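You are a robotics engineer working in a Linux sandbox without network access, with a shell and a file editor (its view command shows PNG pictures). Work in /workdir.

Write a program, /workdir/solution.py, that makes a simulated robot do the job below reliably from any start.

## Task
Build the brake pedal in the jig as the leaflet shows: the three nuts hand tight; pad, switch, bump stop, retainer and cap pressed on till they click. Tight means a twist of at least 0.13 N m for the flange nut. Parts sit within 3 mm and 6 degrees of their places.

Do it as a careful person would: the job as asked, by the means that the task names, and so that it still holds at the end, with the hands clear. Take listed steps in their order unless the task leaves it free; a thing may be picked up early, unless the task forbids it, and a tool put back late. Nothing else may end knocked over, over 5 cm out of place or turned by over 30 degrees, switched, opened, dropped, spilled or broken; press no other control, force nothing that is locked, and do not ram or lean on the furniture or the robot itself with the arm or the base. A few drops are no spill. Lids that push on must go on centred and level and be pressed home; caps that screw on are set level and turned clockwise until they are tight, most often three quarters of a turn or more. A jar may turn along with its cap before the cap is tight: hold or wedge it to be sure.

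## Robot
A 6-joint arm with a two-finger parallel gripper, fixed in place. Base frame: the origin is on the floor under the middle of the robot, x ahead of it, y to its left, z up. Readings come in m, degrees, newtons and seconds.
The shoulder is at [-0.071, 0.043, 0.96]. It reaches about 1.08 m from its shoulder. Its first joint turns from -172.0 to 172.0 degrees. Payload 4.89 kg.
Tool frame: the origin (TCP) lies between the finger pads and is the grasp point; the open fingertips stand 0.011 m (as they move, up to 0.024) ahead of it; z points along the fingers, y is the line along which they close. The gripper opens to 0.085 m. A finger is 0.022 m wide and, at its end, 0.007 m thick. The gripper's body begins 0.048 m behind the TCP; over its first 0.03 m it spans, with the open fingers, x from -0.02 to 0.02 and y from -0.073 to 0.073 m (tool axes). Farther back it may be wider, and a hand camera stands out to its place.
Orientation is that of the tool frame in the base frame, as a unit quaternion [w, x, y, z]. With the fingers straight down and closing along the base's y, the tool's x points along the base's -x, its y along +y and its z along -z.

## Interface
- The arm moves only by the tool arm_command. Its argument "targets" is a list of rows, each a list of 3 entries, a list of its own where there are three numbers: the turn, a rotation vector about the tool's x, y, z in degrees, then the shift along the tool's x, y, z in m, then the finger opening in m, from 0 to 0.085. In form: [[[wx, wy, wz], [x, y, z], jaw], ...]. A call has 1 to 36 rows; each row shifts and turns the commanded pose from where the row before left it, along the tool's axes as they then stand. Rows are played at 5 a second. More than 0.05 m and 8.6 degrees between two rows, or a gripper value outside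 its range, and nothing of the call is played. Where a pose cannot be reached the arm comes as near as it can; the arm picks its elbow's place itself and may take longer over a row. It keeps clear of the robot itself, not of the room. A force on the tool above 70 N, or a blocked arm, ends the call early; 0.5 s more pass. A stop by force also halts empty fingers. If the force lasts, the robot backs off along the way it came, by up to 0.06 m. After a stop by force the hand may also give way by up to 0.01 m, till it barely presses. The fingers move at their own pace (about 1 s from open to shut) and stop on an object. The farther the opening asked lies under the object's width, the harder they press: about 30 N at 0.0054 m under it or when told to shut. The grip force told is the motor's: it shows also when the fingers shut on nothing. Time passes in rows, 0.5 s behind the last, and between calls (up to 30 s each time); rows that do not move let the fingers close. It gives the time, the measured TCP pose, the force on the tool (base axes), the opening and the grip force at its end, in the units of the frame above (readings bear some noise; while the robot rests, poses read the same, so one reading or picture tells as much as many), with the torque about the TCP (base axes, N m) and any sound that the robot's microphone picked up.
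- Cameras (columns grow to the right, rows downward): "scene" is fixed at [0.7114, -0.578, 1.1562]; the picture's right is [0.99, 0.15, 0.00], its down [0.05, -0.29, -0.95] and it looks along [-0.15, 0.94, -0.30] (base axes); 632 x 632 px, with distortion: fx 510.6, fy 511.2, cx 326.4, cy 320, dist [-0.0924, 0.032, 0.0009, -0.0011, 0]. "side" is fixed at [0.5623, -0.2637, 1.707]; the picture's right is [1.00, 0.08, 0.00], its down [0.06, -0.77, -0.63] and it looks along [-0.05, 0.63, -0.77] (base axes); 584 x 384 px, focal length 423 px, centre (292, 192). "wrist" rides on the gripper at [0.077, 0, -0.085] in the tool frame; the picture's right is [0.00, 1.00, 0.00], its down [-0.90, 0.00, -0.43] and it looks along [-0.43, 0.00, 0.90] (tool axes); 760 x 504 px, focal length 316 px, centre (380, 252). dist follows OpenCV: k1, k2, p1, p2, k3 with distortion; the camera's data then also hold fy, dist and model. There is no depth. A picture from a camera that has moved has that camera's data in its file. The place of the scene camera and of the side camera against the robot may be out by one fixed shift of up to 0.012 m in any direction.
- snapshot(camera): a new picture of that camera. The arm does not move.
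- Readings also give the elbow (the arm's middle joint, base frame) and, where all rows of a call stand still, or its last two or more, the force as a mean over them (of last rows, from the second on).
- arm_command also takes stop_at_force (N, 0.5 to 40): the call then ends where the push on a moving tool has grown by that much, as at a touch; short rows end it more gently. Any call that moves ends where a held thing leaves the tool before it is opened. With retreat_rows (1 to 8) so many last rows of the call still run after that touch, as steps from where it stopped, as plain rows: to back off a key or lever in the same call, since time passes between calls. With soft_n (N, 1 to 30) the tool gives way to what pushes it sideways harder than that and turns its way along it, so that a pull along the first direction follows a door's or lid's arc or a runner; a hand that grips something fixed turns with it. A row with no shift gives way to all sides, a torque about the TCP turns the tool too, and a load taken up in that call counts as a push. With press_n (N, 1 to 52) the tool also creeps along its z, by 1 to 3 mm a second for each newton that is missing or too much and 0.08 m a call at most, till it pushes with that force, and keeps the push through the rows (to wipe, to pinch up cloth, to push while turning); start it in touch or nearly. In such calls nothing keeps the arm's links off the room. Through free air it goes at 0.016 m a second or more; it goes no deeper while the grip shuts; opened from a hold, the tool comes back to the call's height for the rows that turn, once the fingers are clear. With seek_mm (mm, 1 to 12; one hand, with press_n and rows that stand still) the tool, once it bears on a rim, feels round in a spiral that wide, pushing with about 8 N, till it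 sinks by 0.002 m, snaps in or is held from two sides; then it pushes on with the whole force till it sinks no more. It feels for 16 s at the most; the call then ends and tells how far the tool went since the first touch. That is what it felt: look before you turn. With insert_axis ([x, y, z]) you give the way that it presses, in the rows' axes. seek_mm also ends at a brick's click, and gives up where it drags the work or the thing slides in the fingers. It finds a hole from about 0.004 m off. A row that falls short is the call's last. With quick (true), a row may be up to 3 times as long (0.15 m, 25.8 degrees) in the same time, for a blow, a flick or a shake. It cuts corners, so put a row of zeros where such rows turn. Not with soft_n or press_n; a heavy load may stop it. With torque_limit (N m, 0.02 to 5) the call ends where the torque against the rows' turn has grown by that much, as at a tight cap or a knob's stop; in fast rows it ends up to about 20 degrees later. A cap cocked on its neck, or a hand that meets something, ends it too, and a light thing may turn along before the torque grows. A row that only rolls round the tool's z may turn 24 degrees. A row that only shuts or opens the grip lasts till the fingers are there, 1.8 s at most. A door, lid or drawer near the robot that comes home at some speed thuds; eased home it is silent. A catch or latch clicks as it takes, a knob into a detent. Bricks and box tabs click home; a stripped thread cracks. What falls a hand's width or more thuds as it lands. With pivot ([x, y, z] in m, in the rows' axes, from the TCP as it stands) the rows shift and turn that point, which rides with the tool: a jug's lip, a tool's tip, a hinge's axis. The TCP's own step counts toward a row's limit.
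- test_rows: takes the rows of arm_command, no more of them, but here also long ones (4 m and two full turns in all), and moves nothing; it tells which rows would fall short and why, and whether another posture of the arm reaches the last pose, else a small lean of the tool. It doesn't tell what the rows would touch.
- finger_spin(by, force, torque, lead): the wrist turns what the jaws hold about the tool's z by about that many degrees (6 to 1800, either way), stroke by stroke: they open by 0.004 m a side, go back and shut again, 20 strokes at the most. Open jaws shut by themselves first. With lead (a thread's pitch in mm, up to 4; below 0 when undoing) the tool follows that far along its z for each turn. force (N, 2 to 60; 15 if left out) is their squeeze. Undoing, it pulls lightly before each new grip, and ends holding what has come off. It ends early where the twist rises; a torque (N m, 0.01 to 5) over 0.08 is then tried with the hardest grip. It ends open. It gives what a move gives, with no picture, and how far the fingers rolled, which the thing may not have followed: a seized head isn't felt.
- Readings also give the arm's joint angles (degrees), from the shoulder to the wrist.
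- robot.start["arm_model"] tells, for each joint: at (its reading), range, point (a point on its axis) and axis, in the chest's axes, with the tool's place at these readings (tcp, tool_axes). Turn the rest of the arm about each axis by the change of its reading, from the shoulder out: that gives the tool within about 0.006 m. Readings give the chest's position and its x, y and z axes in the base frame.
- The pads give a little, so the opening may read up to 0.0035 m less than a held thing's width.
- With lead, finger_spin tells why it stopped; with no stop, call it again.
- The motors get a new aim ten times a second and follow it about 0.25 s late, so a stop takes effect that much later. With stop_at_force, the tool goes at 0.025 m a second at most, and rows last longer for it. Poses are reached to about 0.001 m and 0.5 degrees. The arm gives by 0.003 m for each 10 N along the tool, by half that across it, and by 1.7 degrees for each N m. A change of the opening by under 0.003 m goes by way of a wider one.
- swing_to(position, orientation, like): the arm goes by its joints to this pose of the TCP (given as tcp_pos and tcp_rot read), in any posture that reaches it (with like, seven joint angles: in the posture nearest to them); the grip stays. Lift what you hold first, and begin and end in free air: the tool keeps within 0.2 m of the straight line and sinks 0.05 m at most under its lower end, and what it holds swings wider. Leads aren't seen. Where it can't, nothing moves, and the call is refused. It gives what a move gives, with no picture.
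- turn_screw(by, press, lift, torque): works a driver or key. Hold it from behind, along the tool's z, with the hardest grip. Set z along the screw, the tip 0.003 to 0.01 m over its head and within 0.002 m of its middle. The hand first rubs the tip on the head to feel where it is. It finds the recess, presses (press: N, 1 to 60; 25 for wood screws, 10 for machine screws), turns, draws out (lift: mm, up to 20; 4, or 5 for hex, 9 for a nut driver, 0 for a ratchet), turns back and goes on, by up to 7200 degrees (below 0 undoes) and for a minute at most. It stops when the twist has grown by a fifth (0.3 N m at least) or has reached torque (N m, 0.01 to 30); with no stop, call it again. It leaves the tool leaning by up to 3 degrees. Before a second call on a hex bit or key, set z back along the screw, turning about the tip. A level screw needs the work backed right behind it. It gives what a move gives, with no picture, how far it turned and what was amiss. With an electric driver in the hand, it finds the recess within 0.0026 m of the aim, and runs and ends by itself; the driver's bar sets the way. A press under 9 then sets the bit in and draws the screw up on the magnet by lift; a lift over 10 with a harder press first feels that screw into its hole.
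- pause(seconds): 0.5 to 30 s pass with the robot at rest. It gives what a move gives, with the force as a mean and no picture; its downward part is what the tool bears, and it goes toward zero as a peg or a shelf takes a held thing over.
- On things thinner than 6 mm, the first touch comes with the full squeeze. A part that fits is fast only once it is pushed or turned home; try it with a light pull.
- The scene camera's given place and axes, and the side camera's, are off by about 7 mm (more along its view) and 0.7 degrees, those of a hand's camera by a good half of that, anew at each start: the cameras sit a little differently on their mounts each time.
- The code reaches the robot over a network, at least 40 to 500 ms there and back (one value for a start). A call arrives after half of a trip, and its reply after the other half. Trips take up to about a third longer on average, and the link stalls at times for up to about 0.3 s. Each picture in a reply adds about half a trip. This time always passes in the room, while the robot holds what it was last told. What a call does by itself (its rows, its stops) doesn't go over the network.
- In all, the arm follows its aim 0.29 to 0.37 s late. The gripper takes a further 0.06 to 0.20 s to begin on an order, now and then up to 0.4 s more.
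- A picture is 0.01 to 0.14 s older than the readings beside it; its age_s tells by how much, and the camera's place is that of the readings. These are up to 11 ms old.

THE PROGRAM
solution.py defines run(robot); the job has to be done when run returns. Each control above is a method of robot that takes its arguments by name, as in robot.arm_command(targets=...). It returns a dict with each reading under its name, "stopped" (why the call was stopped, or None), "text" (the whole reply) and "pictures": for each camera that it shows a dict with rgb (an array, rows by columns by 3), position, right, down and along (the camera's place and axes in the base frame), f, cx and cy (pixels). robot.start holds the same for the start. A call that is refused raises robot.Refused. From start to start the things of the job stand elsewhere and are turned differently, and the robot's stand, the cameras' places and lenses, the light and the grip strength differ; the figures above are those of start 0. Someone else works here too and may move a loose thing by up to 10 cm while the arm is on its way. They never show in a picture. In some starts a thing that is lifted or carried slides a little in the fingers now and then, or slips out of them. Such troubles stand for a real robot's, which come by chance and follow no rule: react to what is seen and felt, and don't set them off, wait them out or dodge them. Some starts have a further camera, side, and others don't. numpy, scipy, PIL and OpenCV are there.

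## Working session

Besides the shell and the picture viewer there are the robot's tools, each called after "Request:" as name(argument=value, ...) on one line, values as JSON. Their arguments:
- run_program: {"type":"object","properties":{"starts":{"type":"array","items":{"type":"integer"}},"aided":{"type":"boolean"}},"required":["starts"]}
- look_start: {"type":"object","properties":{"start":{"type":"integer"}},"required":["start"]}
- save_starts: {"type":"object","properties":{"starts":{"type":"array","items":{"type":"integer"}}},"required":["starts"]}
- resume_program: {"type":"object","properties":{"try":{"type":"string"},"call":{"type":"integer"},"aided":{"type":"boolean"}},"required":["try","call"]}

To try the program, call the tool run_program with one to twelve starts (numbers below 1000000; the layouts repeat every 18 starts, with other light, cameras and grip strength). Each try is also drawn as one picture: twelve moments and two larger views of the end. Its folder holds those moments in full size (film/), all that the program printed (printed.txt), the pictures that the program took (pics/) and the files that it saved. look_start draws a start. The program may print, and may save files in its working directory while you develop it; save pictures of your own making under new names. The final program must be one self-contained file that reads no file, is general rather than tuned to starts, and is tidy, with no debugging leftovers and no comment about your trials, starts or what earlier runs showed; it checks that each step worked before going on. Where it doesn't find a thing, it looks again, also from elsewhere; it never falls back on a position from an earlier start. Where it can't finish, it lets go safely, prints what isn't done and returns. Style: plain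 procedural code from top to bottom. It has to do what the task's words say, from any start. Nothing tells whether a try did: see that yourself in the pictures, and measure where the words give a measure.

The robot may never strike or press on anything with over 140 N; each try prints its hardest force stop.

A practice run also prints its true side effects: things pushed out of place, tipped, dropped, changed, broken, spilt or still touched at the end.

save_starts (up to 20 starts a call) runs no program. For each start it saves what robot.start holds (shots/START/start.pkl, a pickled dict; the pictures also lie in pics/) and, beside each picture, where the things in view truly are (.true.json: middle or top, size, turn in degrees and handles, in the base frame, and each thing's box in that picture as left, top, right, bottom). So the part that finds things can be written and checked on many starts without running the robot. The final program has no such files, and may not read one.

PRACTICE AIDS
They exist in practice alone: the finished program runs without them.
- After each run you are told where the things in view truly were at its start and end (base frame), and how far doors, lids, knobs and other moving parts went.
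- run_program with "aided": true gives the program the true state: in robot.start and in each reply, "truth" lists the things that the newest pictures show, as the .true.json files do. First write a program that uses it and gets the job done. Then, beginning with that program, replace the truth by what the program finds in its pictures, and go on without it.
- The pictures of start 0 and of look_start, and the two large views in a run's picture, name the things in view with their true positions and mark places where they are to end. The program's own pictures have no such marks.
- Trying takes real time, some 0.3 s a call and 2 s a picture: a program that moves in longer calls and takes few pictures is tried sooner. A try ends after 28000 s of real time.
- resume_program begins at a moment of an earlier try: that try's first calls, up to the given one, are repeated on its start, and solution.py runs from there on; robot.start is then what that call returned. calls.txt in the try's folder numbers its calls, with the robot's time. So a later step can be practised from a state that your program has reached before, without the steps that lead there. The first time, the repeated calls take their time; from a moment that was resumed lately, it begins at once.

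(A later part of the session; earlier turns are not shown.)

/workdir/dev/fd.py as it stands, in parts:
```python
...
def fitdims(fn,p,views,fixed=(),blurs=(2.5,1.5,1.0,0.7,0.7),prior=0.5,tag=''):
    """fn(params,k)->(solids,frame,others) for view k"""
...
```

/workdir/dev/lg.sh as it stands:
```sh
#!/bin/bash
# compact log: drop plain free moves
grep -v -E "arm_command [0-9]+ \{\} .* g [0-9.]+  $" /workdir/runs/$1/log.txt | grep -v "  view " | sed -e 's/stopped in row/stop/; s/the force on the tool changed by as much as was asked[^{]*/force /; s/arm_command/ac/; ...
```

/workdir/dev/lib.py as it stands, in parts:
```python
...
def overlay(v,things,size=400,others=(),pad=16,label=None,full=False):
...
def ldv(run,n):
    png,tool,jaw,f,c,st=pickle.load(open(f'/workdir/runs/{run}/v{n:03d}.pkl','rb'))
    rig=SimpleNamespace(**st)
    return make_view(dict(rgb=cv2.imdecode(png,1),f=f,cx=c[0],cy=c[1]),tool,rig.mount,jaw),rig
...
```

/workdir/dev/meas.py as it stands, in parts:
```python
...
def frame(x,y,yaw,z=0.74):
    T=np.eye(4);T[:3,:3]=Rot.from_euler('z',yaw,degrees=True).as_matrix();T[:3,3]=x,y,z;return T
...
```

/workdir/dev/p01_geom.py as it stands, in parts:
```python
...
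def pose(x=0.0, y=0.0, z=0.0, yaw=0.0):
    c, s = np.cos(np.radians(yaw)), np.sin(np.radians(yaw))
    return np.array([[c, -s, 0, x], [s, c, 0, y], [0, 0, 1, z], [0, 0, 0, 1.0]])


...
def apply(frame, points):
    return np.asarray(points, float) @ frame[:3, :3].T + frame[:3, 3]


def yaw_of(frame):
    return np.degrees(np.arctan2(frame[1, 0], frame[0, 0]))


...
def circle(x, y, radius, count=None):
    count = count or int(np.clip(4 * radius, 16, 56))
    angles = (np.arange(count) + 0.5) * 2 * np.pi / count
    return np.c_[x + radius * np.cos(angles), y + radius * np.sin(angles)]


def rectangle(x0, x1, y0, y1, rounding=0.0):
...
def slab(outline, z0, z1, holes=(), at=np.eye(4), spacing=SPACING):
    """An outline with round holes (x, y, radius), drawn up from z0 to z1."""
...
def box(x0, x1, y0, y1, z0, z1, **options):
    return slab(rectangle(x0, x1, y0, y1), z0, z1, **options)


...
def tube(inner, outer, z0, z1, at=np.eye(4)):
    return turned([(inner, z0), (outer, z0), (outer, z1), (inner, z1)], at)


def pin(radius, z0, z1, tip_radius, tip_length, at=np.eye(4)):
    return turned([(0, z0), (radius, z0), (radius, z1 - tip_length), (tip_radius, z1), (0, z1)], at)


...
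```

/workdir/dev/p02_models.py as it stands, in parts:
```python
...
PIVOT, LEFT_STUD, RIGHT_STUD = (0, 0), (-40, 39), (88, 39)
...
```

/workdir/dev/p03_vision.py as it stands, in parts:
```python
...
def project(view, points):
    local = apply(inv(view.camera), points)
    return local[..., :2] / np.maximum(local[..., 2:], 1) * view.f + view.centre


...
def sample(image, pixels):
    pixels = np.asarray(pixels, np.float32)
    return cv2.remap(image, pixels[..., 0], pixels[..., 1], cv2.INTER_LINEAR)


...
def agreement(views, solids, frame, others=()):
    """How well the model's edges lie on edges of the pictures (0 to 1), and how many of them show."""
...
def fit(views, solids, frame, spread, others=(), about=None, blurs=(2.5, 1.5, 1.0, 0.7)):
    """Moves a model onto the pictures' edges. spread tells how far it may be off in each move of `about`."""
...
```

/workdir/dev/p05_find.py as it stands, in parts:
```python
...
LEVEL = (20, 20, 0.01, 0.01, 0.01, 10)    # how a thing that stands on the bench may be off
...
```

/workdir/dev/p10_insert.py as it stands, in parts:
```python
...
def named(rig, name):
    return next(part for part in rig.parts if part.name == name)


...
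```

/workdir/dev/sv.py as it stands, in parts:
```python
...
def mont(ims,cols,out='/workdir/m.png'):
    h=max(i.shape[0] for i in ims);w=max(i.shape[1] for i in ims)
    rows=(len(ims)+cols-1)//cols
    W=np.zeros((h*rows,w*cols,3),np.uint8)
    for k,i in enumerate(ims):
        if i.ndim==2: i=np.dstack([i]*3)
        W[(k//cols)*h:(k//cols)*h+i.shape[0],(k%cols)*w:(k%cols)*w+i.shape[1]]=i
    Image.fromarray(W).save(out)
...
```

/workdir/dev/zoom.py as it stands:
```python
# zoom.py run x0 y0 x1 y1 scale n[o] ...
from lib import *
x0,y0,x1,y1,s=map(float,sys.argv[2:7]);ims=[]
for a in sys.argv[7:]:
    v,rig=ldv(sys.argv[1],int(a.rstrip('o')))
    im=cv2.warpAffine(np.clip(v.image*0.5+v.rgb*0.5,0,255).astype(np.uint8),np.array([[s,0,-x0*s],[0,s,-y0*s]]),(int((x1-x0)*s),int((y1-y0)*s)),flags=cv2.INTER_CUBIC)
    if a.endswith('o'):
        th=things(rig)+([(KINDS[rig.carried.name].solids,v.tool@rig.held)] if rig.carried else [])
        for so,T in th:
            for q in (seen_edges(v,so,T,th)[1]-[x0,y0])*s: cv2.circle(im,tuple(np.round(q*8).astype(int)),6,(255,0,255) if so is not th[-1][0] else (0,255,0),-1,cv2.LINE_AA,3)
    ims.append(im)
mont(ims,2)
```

```bash
cd /workdir/dev; ./lg.sh 025_start4 330 | grep -v -E "^(tcp_|wrist_|ft_|grip_|joint|elbow|chest|mean f)" | grep -v "{'stop_at_force" | cut -c1-420
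```

```text
[304 358s]   gate 49 [ 0.47 -1.14 44.23  0.25] False
[310 366s] TOUCH [ 1.32  0.25 15.23 -0.22]
[311 377s]   > ac 3 {'press_n': 6, 'seek_mm': 2.5} p [353.9 516.  830.9] F [0.1, -0.4, 1.5] T [0.02, -0.01, -0.03] w 22.9 g 37.7 stop 3: it sank and bears again, or is held from two sides; the commanded pose i {'mean force': [-0.24, -0.47, 3.9], 'the tool went since the first touch': [-0.0009, 0.0002, -0.0151]}
[311 377s] SEEK [ 0.62  0.15  0.13 -0.22] 5.2
[319 385s] TOUCH [-0.18  0.15 15.03 -0.22]
[320 406s]   > ac 3 {'press_n': 6, 'seek_mm': 2.5} p [353.5 518.  830.5] F [-0.3, 0.4, 0.8] T [-0.02, -0.03, 0.01] w 22.9 g 37.8 stop 3: it sank and bears again, or is held from two sides; the commanded pose i {'mean force': [0.49, 0.0, 4.42], 'the tool went since the first touch': [0.0006, 0.0019, -0.0002]}
[320 406s] SEEK [ 0.12  2.13 -0.27  1.8 ] 7.9
[328 421s] TOUCH [-0.03  1.44 15.13 -0.45]
[329 437s]   > ac 3 {'press_n': 6, 'seek_mm': 2.5} p [353.9 515.4 830.7] F [0.7, 1.0, 1.0] T [0.02, 0.0, 0.01] w 22.9 g 37.7 stop 3: it sank and bears again, or is held from two sides; the commanded pose i {'mean force': [-0.27, -0.05, 4.26], 'the tool went since the first touch': [0.0003, -0.0021, -0.0152]}
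[329 437s] SEEK [ 0.6  -0.35 -0.07 -0.33] 6.3
[332 445s] TOUCH [ 0.15 -1.64 15.23 -0.33]
[333 458s]   > ac 3 {'press_n': 6, 'seek_mm': 2.5} p [353.  515.8 830.7] F [0.7, 0.5, 2.3] T [0.0, 0.03, 0.01] w 22.9 g 37.6 stop 3: it sank and bears again, or is held from two sides; the commanded pose i {'mean force': [-0.07, -0.21, 3.88], 'the tool went since the first touch': [-0.0004, 0.0014, -0.0152]}
[333 458s] SEEK [-0.14  0.04 -0.07  0.14] 5.5
[338 466s] TOUCH [ 0.06  0.14 11.23  0.14]
[339 489s]   > ac 3 {'press_n': 6, 'seek_mm': 2.5} p [354.7 517.5 830.5] F [-0.7, 0.3, 0.6] T [-0.03, 0.03, 0.01] w 22.9 g 37.8 stop 3: it sank and bears again, or is held from two sides; the commanded pose i {'mean force': [0.08, 0.24, 4.96], 'the tool went since the first touch': [0.0014, 0.0016, -0.0003]}
[339 489s] SEEK [ 1.38  1.6  -0.27  1.81] 7.6
[341 493s]   > ac 1 {} p [354.5 517.6 830.5] F [-0.5, 0.1, -0.3] T [0.01, 0.01, 0.02] w 29.3 g 0.0  {'mean force': [0.08, -0.06, -0.04]}
[343 495s] CHECKPOINT done12 call 343 clock 714.3
[343 495s] === STEP 13 washer
[343 496s] {'width': 25.8, 'lean': 0, 'rank': 0, 'opening': 37.8, 'margin': 5} 90.0
[349 502s]   > ac 1 {} p [541.9 114.9 774.3] F [0.1, -0.2, 1.5] T [0.0, 0.03, -0.01] w 24.5 g 38.2  {'mean force': [-0.05, -0.1, 0.21]}
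[349 502s] grasp True 24.5 25.8
[350 503s] placing 5.99 [   0.03   -0.31   56.97   -0.      0.   -179.96]
[352 508s]   held moved [-0.57 -0.09 -0.06 -0.    0.44  0.02] (0.6776056686895605, 94)
[352 508s]   goal moved [ 0.05  0.09  0.06 -0.01 -0.    0.04]
[352 508s] CHECKPOINT over13 call 352 clock 734.2
[360 515s]   gate 34 [ 0.64 -0.27 29.43 -0.44] False
[368 524s]   gate 4.5 [ 0.63 -0.26  1.83  0.07] False
[368 524s]   fed [ 0.63 -0.26  1.83  0.07] [-0.2 -0.1  0.1]
[369 525s]   > ac 1 {} p [353.2 515.2 843.1] F [0.0, -0.5, 0.1] T [-0.01, 0.02, -0.01] w 32.3 g 0.0  {'mean force': [-0.17, -0.22, 0.04]}
[371 526s] CHECKPOINT done13 call 371 clock 759.9
[371 526s] === STEP 14 cover
[371 526s] {'width': 10.9, 'lean': 0, 'rank': 0, 'opening': 22.9, 'margin': 8} -0.0
[373 529s] grasp False 22.9 10.9
[379 538s] found [-315.89  -46.89  -22.      0.      0.     -7.33]
[379 538s] {'width': 10.9, 'lean': 0, 'rank': 0, 'opening': 22.9, 'margin': 8} -0.0
[386 545s]   > ac 1 {} p [142.4 712.5 771.5] F [-0.3, -0.3, -0.5] T [0.04, -0.01, -0.02] w 12.1 g 37.4  {'mean force': [0.07, -0.01, 0.3]}
[386 545s] grasp True 12.1 10.9
[387 545s] placing 8.5 [ 0.03 -0.31 60.97  0.    0.    0.04]
[389 549s]   held moved [ 0.44 -0.16 -0.59  0.42  0.11 -0.02] (0.7231492361247573, 261)
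[389 549s]   goal moved [-0.26 -0.33 -0.02 -0.    0.    0.08]
[389 549s] CHECKPOINT over14 call 389 clock 800.1
[391 552s]   gate 30 [ 0.63 -0.31 25.61  0.37] False
[394 561s]   gate 21 [-0.59  0.19 19.79  0.01] True
[401 572s]   gate 21 [ 0.94  0.34 16.34  0.01] False
[403 576s]   fed [-0.35  0.48  1.39  0.01] [0.9 0.5 1.3]
[404 577s]   > ac 1 {} p [397.4 527.5 855.1] F [0.2, 0.2, -0.2] T [0.04, -0.01, -0.01] w 17.0 g 0.1  {'mean force': [-0.24, 0.1, 0.24]}
[406 579s] CHECKPOINT done14 call 406 clock 824.5
[406 579s] === STEP 15 nut
[406 579s] {'width': 16.7, 'lean': 0, 'rank': 0, 'opening': 28.7, 'margin': (7.933898821351754)} 150.0
[411 584s]   > ac 1 {} p [460.3 210.  767.4] F [-0.3, -0.2, -0.4] T [0.02, 0.0, -0.03] w 16.7 g 37.8  {'mean force': [0.08, 0.41, -0.2]}
[411 584s] grasp True 16.7 16.7
[412 585s] placing 3.63 [-40.    38.66  66.27   0.     0.    60.04]
[414 590s]   held moved [-0.42 -0.09 -0.23  0.11 -1.33 -0.52] (0.6903757126082808, 105)
[414 590s]   goal moved [-0.02 -0.34  0.02 -0.01 -0.    0.03]
[414 590s] CHECKPOINT over15 call 414 clock 843.8
[415 596s] nut at [ 0.61  0.48 10.23  0.07]
[416 597s] CHECKPOINT nut15 call 416 clock 848.9
[417 670s]   > finger_spin 0 {'by': 1800, 'lead': 1.5, 'torque': 0.2} p [353.1 571.5 863. ] F [0.2, -0.4, -0.6] T [-0.05, 0.01, -0.04] w 26.0 g 0.1  {'mean force': [-0.14, -0.22, 0.08], 'fingers rolled': 990.0, 'strokes': 7}
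[417 670s] clock: 912.3
fingers rolled: 990.0
strokes: 7
[417 670s] nut at [  0.26   0.35   7.53 -89.93]
[419 742s]   > finger_spin 0 {'by': 1800, 'lead': 1.5, 'torque': 0.2} p [352.6 571.9 859.2] F [-0.1, -0.7, -0.8] T [-0.02, 0.03, -0.01] w 26.0 g 0.1  {'mean force': [-0.12, -0.34, 0.15], 'fingers rolled': 890.0, 'strokes': 6}
[419 742s] clock: 973.1
fingers rolled: 890.0
strokes: 6
[419 742s] nut at [  0.05   0.36   3.73 -80.09]
[421 788s]   > finger_spin 0 {'by': 1800, 'lead': 1.5, 'torque': 0.2} p [352.6 572.3 858. ] F [0.6, -0.3, 0.2] T [-0.01, 0.02, -0.01] w 26.0 g 0.2 the twist at the wrist rose to the torque asked for {'mean force': [-0.08, 0.13, -0.21], 'fingers rolled': 280.0, 'strokes': 4}
[421 788s] clock: 1008.9
fingers rolled: 280.0
strokes: 4
stopped: the twist at the wrist rose to the torque asked for
[421 788s] nut at [ 0.22  0.63  2.53 42.56]
```

```bash
cd /workdir/dev; export OMP_NUM_THREADS=1; ls ../runs/025_start4 | tr '\n' ' '; L=$(ls ../runs/025_start4/v*.pkl | tail -1 | sed 's/.*v0*//; s/.pkl//'); python zoom.py 025_start4 250 200 510 400 2.9 $((L-3))o $((L-2)) $((L-1)) $L
```

```text
calls.txt cp_done12.pkl cp_done13.pkl cp_done14.pkl cp_nut15.pkl cp_over13.pkl cp_over14.pkl cp_over15.pkl film film.png log.txt pics printed.txt solution.py v067.pkl v068.pkl v069.pkl v070.pkl v071.pkl v072.pkl v073.pkl v074.pkl v075.pkl v076.pkl v077.pkl v078.pkl v079.pkl v080.pkl v081.pkl v082.pkl v083.pkl v084.pkl 
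```

View /workdir/m.png

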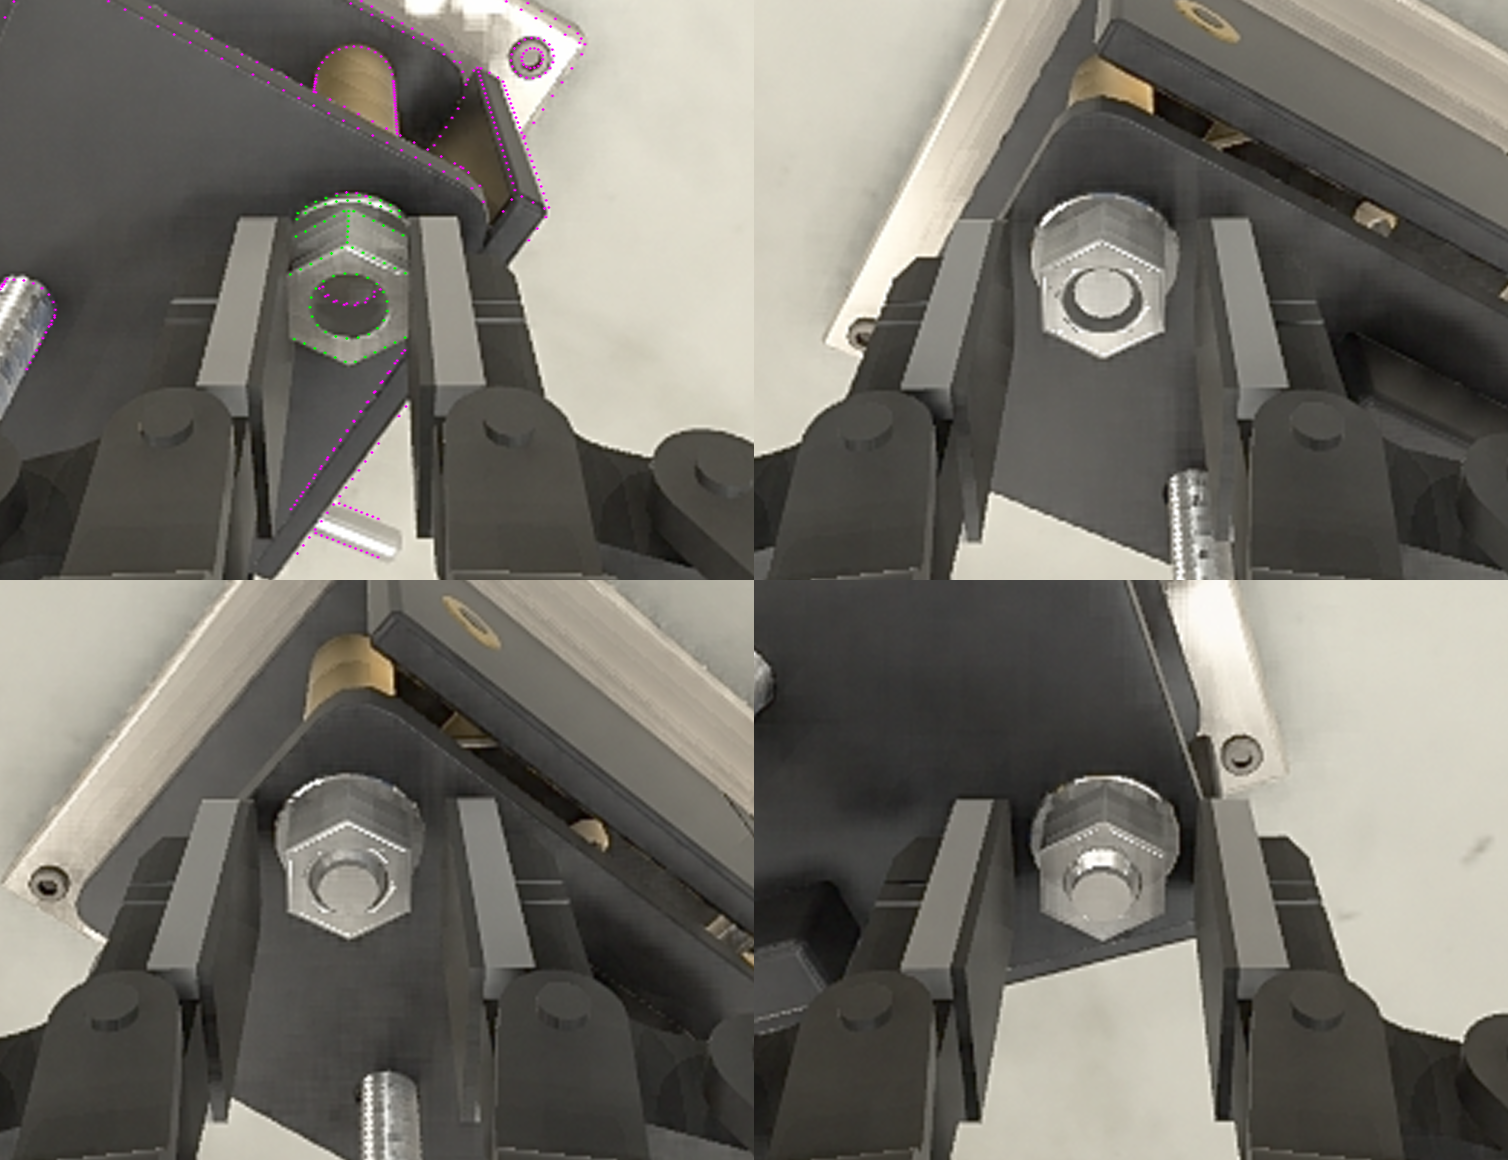

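```bash
cd /workdir/dev; export OMP_NUM_THREADS=1; cat > e5.py <<'E'
from fd import *
rig=ldv('022_start4',30)[1]
V=[ldv('022_start4',n)[0] for n in range(30,34)];F=named(rig,'pad').frame
def pad(q): return [slab([(-q.w,q.f),(q.w,q.f),(q.w,q.b),(q.i,q.b),(q.i,q.m),(-q.i,q.m),(-q.i,q.b),(-q.w,q.b)],0,q.h),box(-q.w,q.w,q.f,q.b,q.h,q.t)]
fn=lambda q,k:(pad(q),F@pose(q.x,q.y,0,q.yaw),[])
p=fitdims(fn,dict(x=0,y=0,yaw=0,w=33.8,f=-7,b=8.5,i=24.5,m=0,h=45.5,t=49.2),V,('b',),tag='pad')
ims=[overlay(v,[fn(SimpleNamespace(**p),0)[:2]],380) for v in V]
V=[ldv('022_start4',n)[0] for n in (38,39)]+[ldv('025_start4',n)[0] for n in ()];F=named(rig,'cover').frame
def cover(q): return [slab(rectangle(-q.l,q.r,q.f,q.b,8),0,q.t,[(*at,q.h) for at in (PIVOT,LEFT_STUD,RIGHT_STUD)],spacing=2.5),box(q.x0,q.x1,q.y0,q.y1,q.t,q.z)]
fn=lambda q,k:(cover(q),F@pose(q.x,q.y,0,q.yaw),[])
p=fitdims(fn,dict(x=0,y=0,yaw=0,l=54.9,r=104.9,f=-19,b=59,t=5.6,h=5.5,x0=1.4,x1=46.6,y0=33.4,y1=45,z=21.5),V,tag='cover')
ims+=[overlay(v,[fn(SimpleNamespace(**p),0)[:2]],380) for v in V]
V=[ldv('022_start4',n)[0] for n in (36,37)];F=named(rig,'cap').frame
fn=lambda q,k:([pin(q.r,0,q.h,q.t,q.l)],F@pose(q.x,q.y),[])
p=fitdims(fn,dict(x=0,y=0,r=8,h=12.5,t=5.1,l=3.2),V,tag='cap')
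ims+=[overlay(v,[fn(SimpleNamespace(**p),0)[:2]],380) for v in V]
V=[ldv('022_start4',n)[0] for n in (34,35)];F=named(rig,'nut').frame
fn=lambda q,k:([tube(5.2,q.f,0,q.t),slab(circle(0,0,q.r,6),q.t,q.h,[(0,0,q.i)])],F@pose(q.x,q.y,0,q.yaw),[])
p=fitdims(fn,dict(x=0,y=0,yaw=0,f=10.9,t=1.8,r=9.6,h=11.8,i=5.3),V,tag='nut')
mont(ims,4)
E
python e5.py
```

```text
pad x=-0.59 y=0.91 yaw=0.37 w=33.93 f=-8.39 i=25.62 m=-4.29? h=48.01 t=47.99 n 1949
cover x=-0.44 y=-0.00 yaw=-0.02 l=54.89? r=105.07 f=-18.84 b=59.06 t=5.35 h=5.46 x0=1.24? x1=46.23? y0=34.04 y1=44.68 z=19.66? n 969
cap x=0.08 y=0.33 r=7.90 h=13.09? t=5.04 l=3.07? n 153
nut x=0.46 y=0.48 yaw=-0.22? f=10.86 t=1.16? r=9.65 h=11.36? i=5.34 n 364
```

View /workdir/m.png

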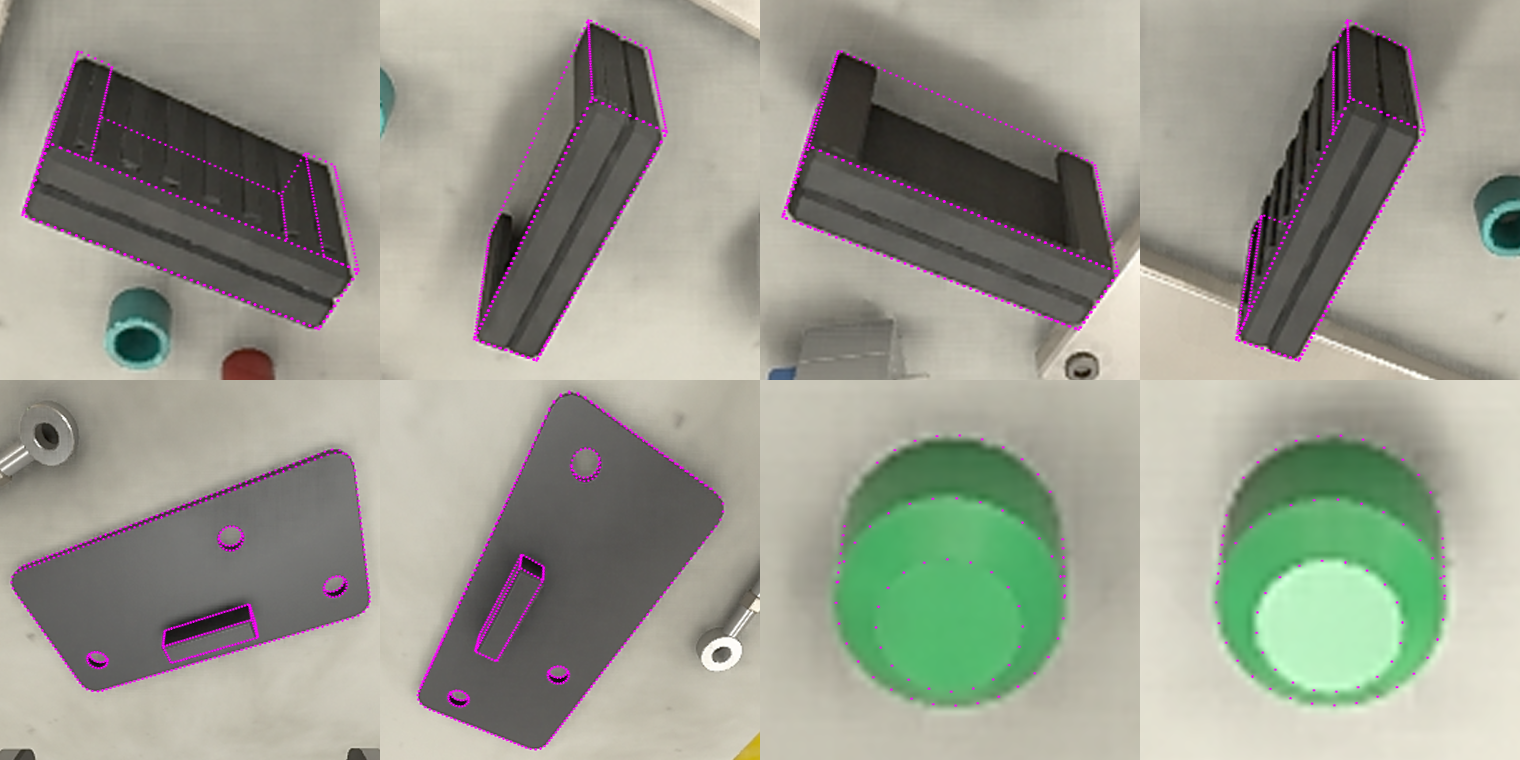

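```bash
cd /workdir/dev; export OMP_NUM_THREADS=1; cat > e6.py <<'E'
from fd import *
rig=ldv('022_start4',30)[1]
V=[ldv('022_start4',n)[0] for n in range(30,34)];F=named(rig,'pad').frame@pose(-0.59,0.91,0,180.37)
ims=[]
def ortho(v,o,a,b,na,nb,s=8):
    g=np.array(o,float)+np.arange(na*s)[None,:,None]/s*np.array(a)+np.arange(nb*s)[:,None,None]/s*np.array(b)
    im=np.clip(sample(v.rgb,project(v,apply(F,g))).astype(float)*2.2,0,255).astype(np.uint8)
    for k in range(0,na,5): cv2.line(im,(k*s,0),(k*s,6+6*(k%10==0)),(255,0,0))
    for k in range(0,nb,5): cv2.line(im,(0,k*s),(6+6*(k%10==0),k*s),(255,0,0))
    return im
ims=[ortho(V[0],(-40,-7.5,55),(1,0,0),(0,0,-1),80,60),ortho(V[2],(40,8.4,55),(-1,0,0),(0,0,-1),80,60),
 np.vstack([ortho(V[k],(-40,15,49.5),(1,0,0),(0,-1,0),80,30) for k in (0,2)]),np.vstack([ortho(V[k],(-40,15,49.5),(1,0,0),(0,-1,0),80,30) for k in (1,3)])]
mont(ims,2)
E
python e6.py
```

```text
(no output)
```

View /workdir/m.png

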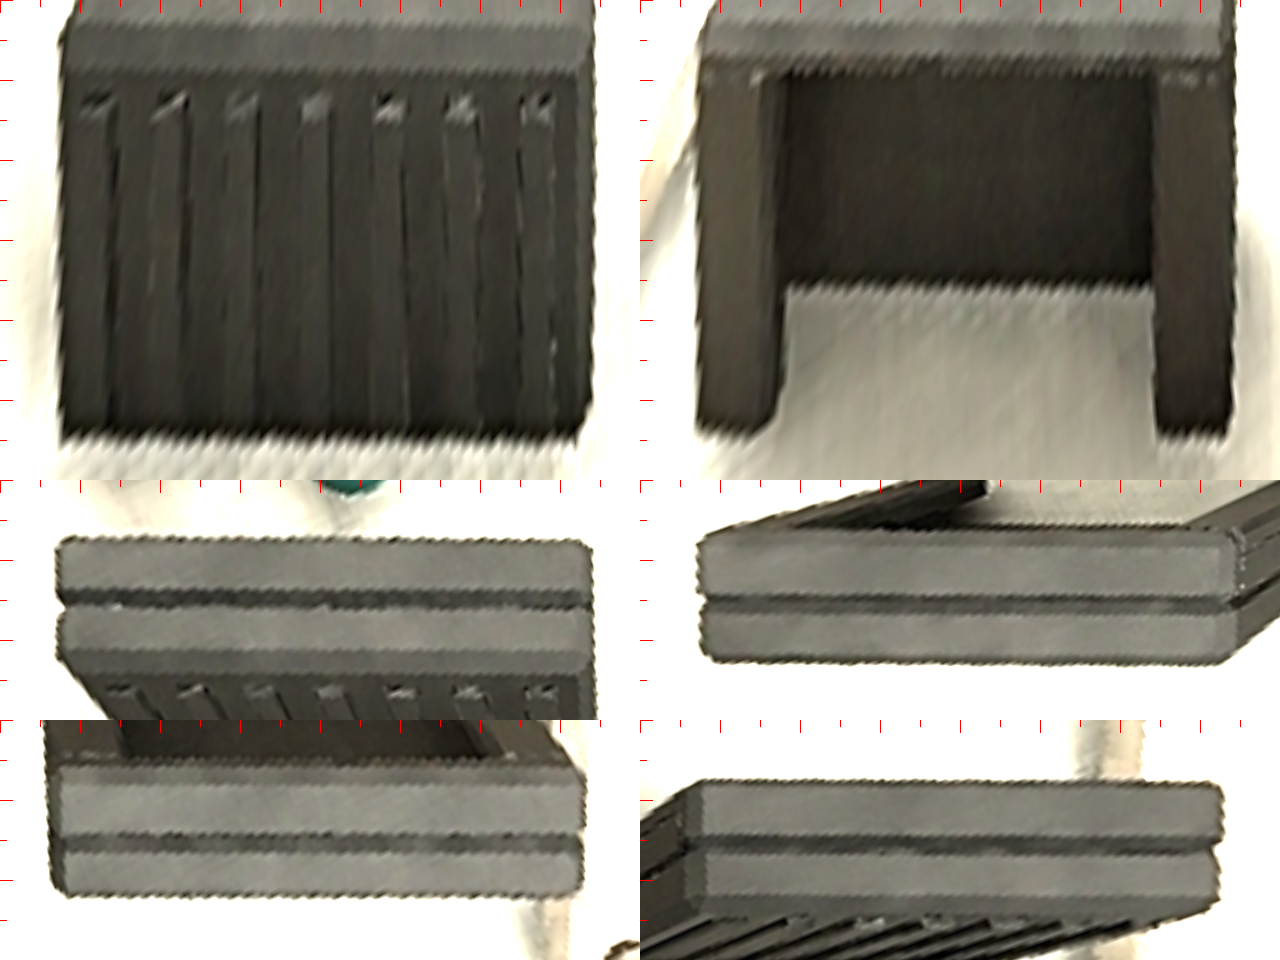

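```bash
cd /workdir/dev; export OMP_NUM_THREADS=1; cat > e5.py <<'E'
from fd import *
rig=ldv('022_start4',30)[1]
V=[ldv('022_start4',n)[0] for n in range(30,34)];F=named(rig,'pad').frame@pose(-0.59,0.91,0,180.37)
def pad(q): return [slab([(-q.w,q.f),(q.w,q.f),(q.w,q.b),(q.i,q.b),(q.i,q.m),(-q.i,q.m),(-q.i,q.b),(-q.w,q.b)],0,q.h),box(-q.w,q.w,q.f,q.b,q.h,q.t)]
fn=lambda q,k:(pad(q),F@pose(q.x,q.y,0,q.yaw),[])
p=fitdims(fn,dict(x=0,y=0,yaw=0,w=33.8,f=-7,b=8.8,i=24.5,m=0,h=46.5,t=49.2),V,('m','h'),tag='pad')
so,T,_=fn(SimpleNamespace(**p),0)
ims=[overlay(v,[(so,T)],380) for v in V]
for v in V:
    T2=fit([v],so,T@pose(0,1.5,0,180),LEVEL)
    print(agreement([v],so,T),agreement([v],so,T2))
mont(ims,4)
print(T[:3,3],yaw_of(T))
E
python e5.py
```

```text
pad x=0.04 y=-0.17 yaw=0.09 w=33.86 f=-7.62 b=8.32 i=24.28 t=48.14 n 1582
(0.6779608482737386, 371) (0.5679564417790718, 423)
(0.623738052495607, 397) (0.6547122938654558, 371)
(0.6637854279236314, 424) (0.7043982841632641, 371)
(0.31350578392337425, 371) (0.48727644409178866, 372)
[624.96 291.64 740.33] 137.36407578223162
```

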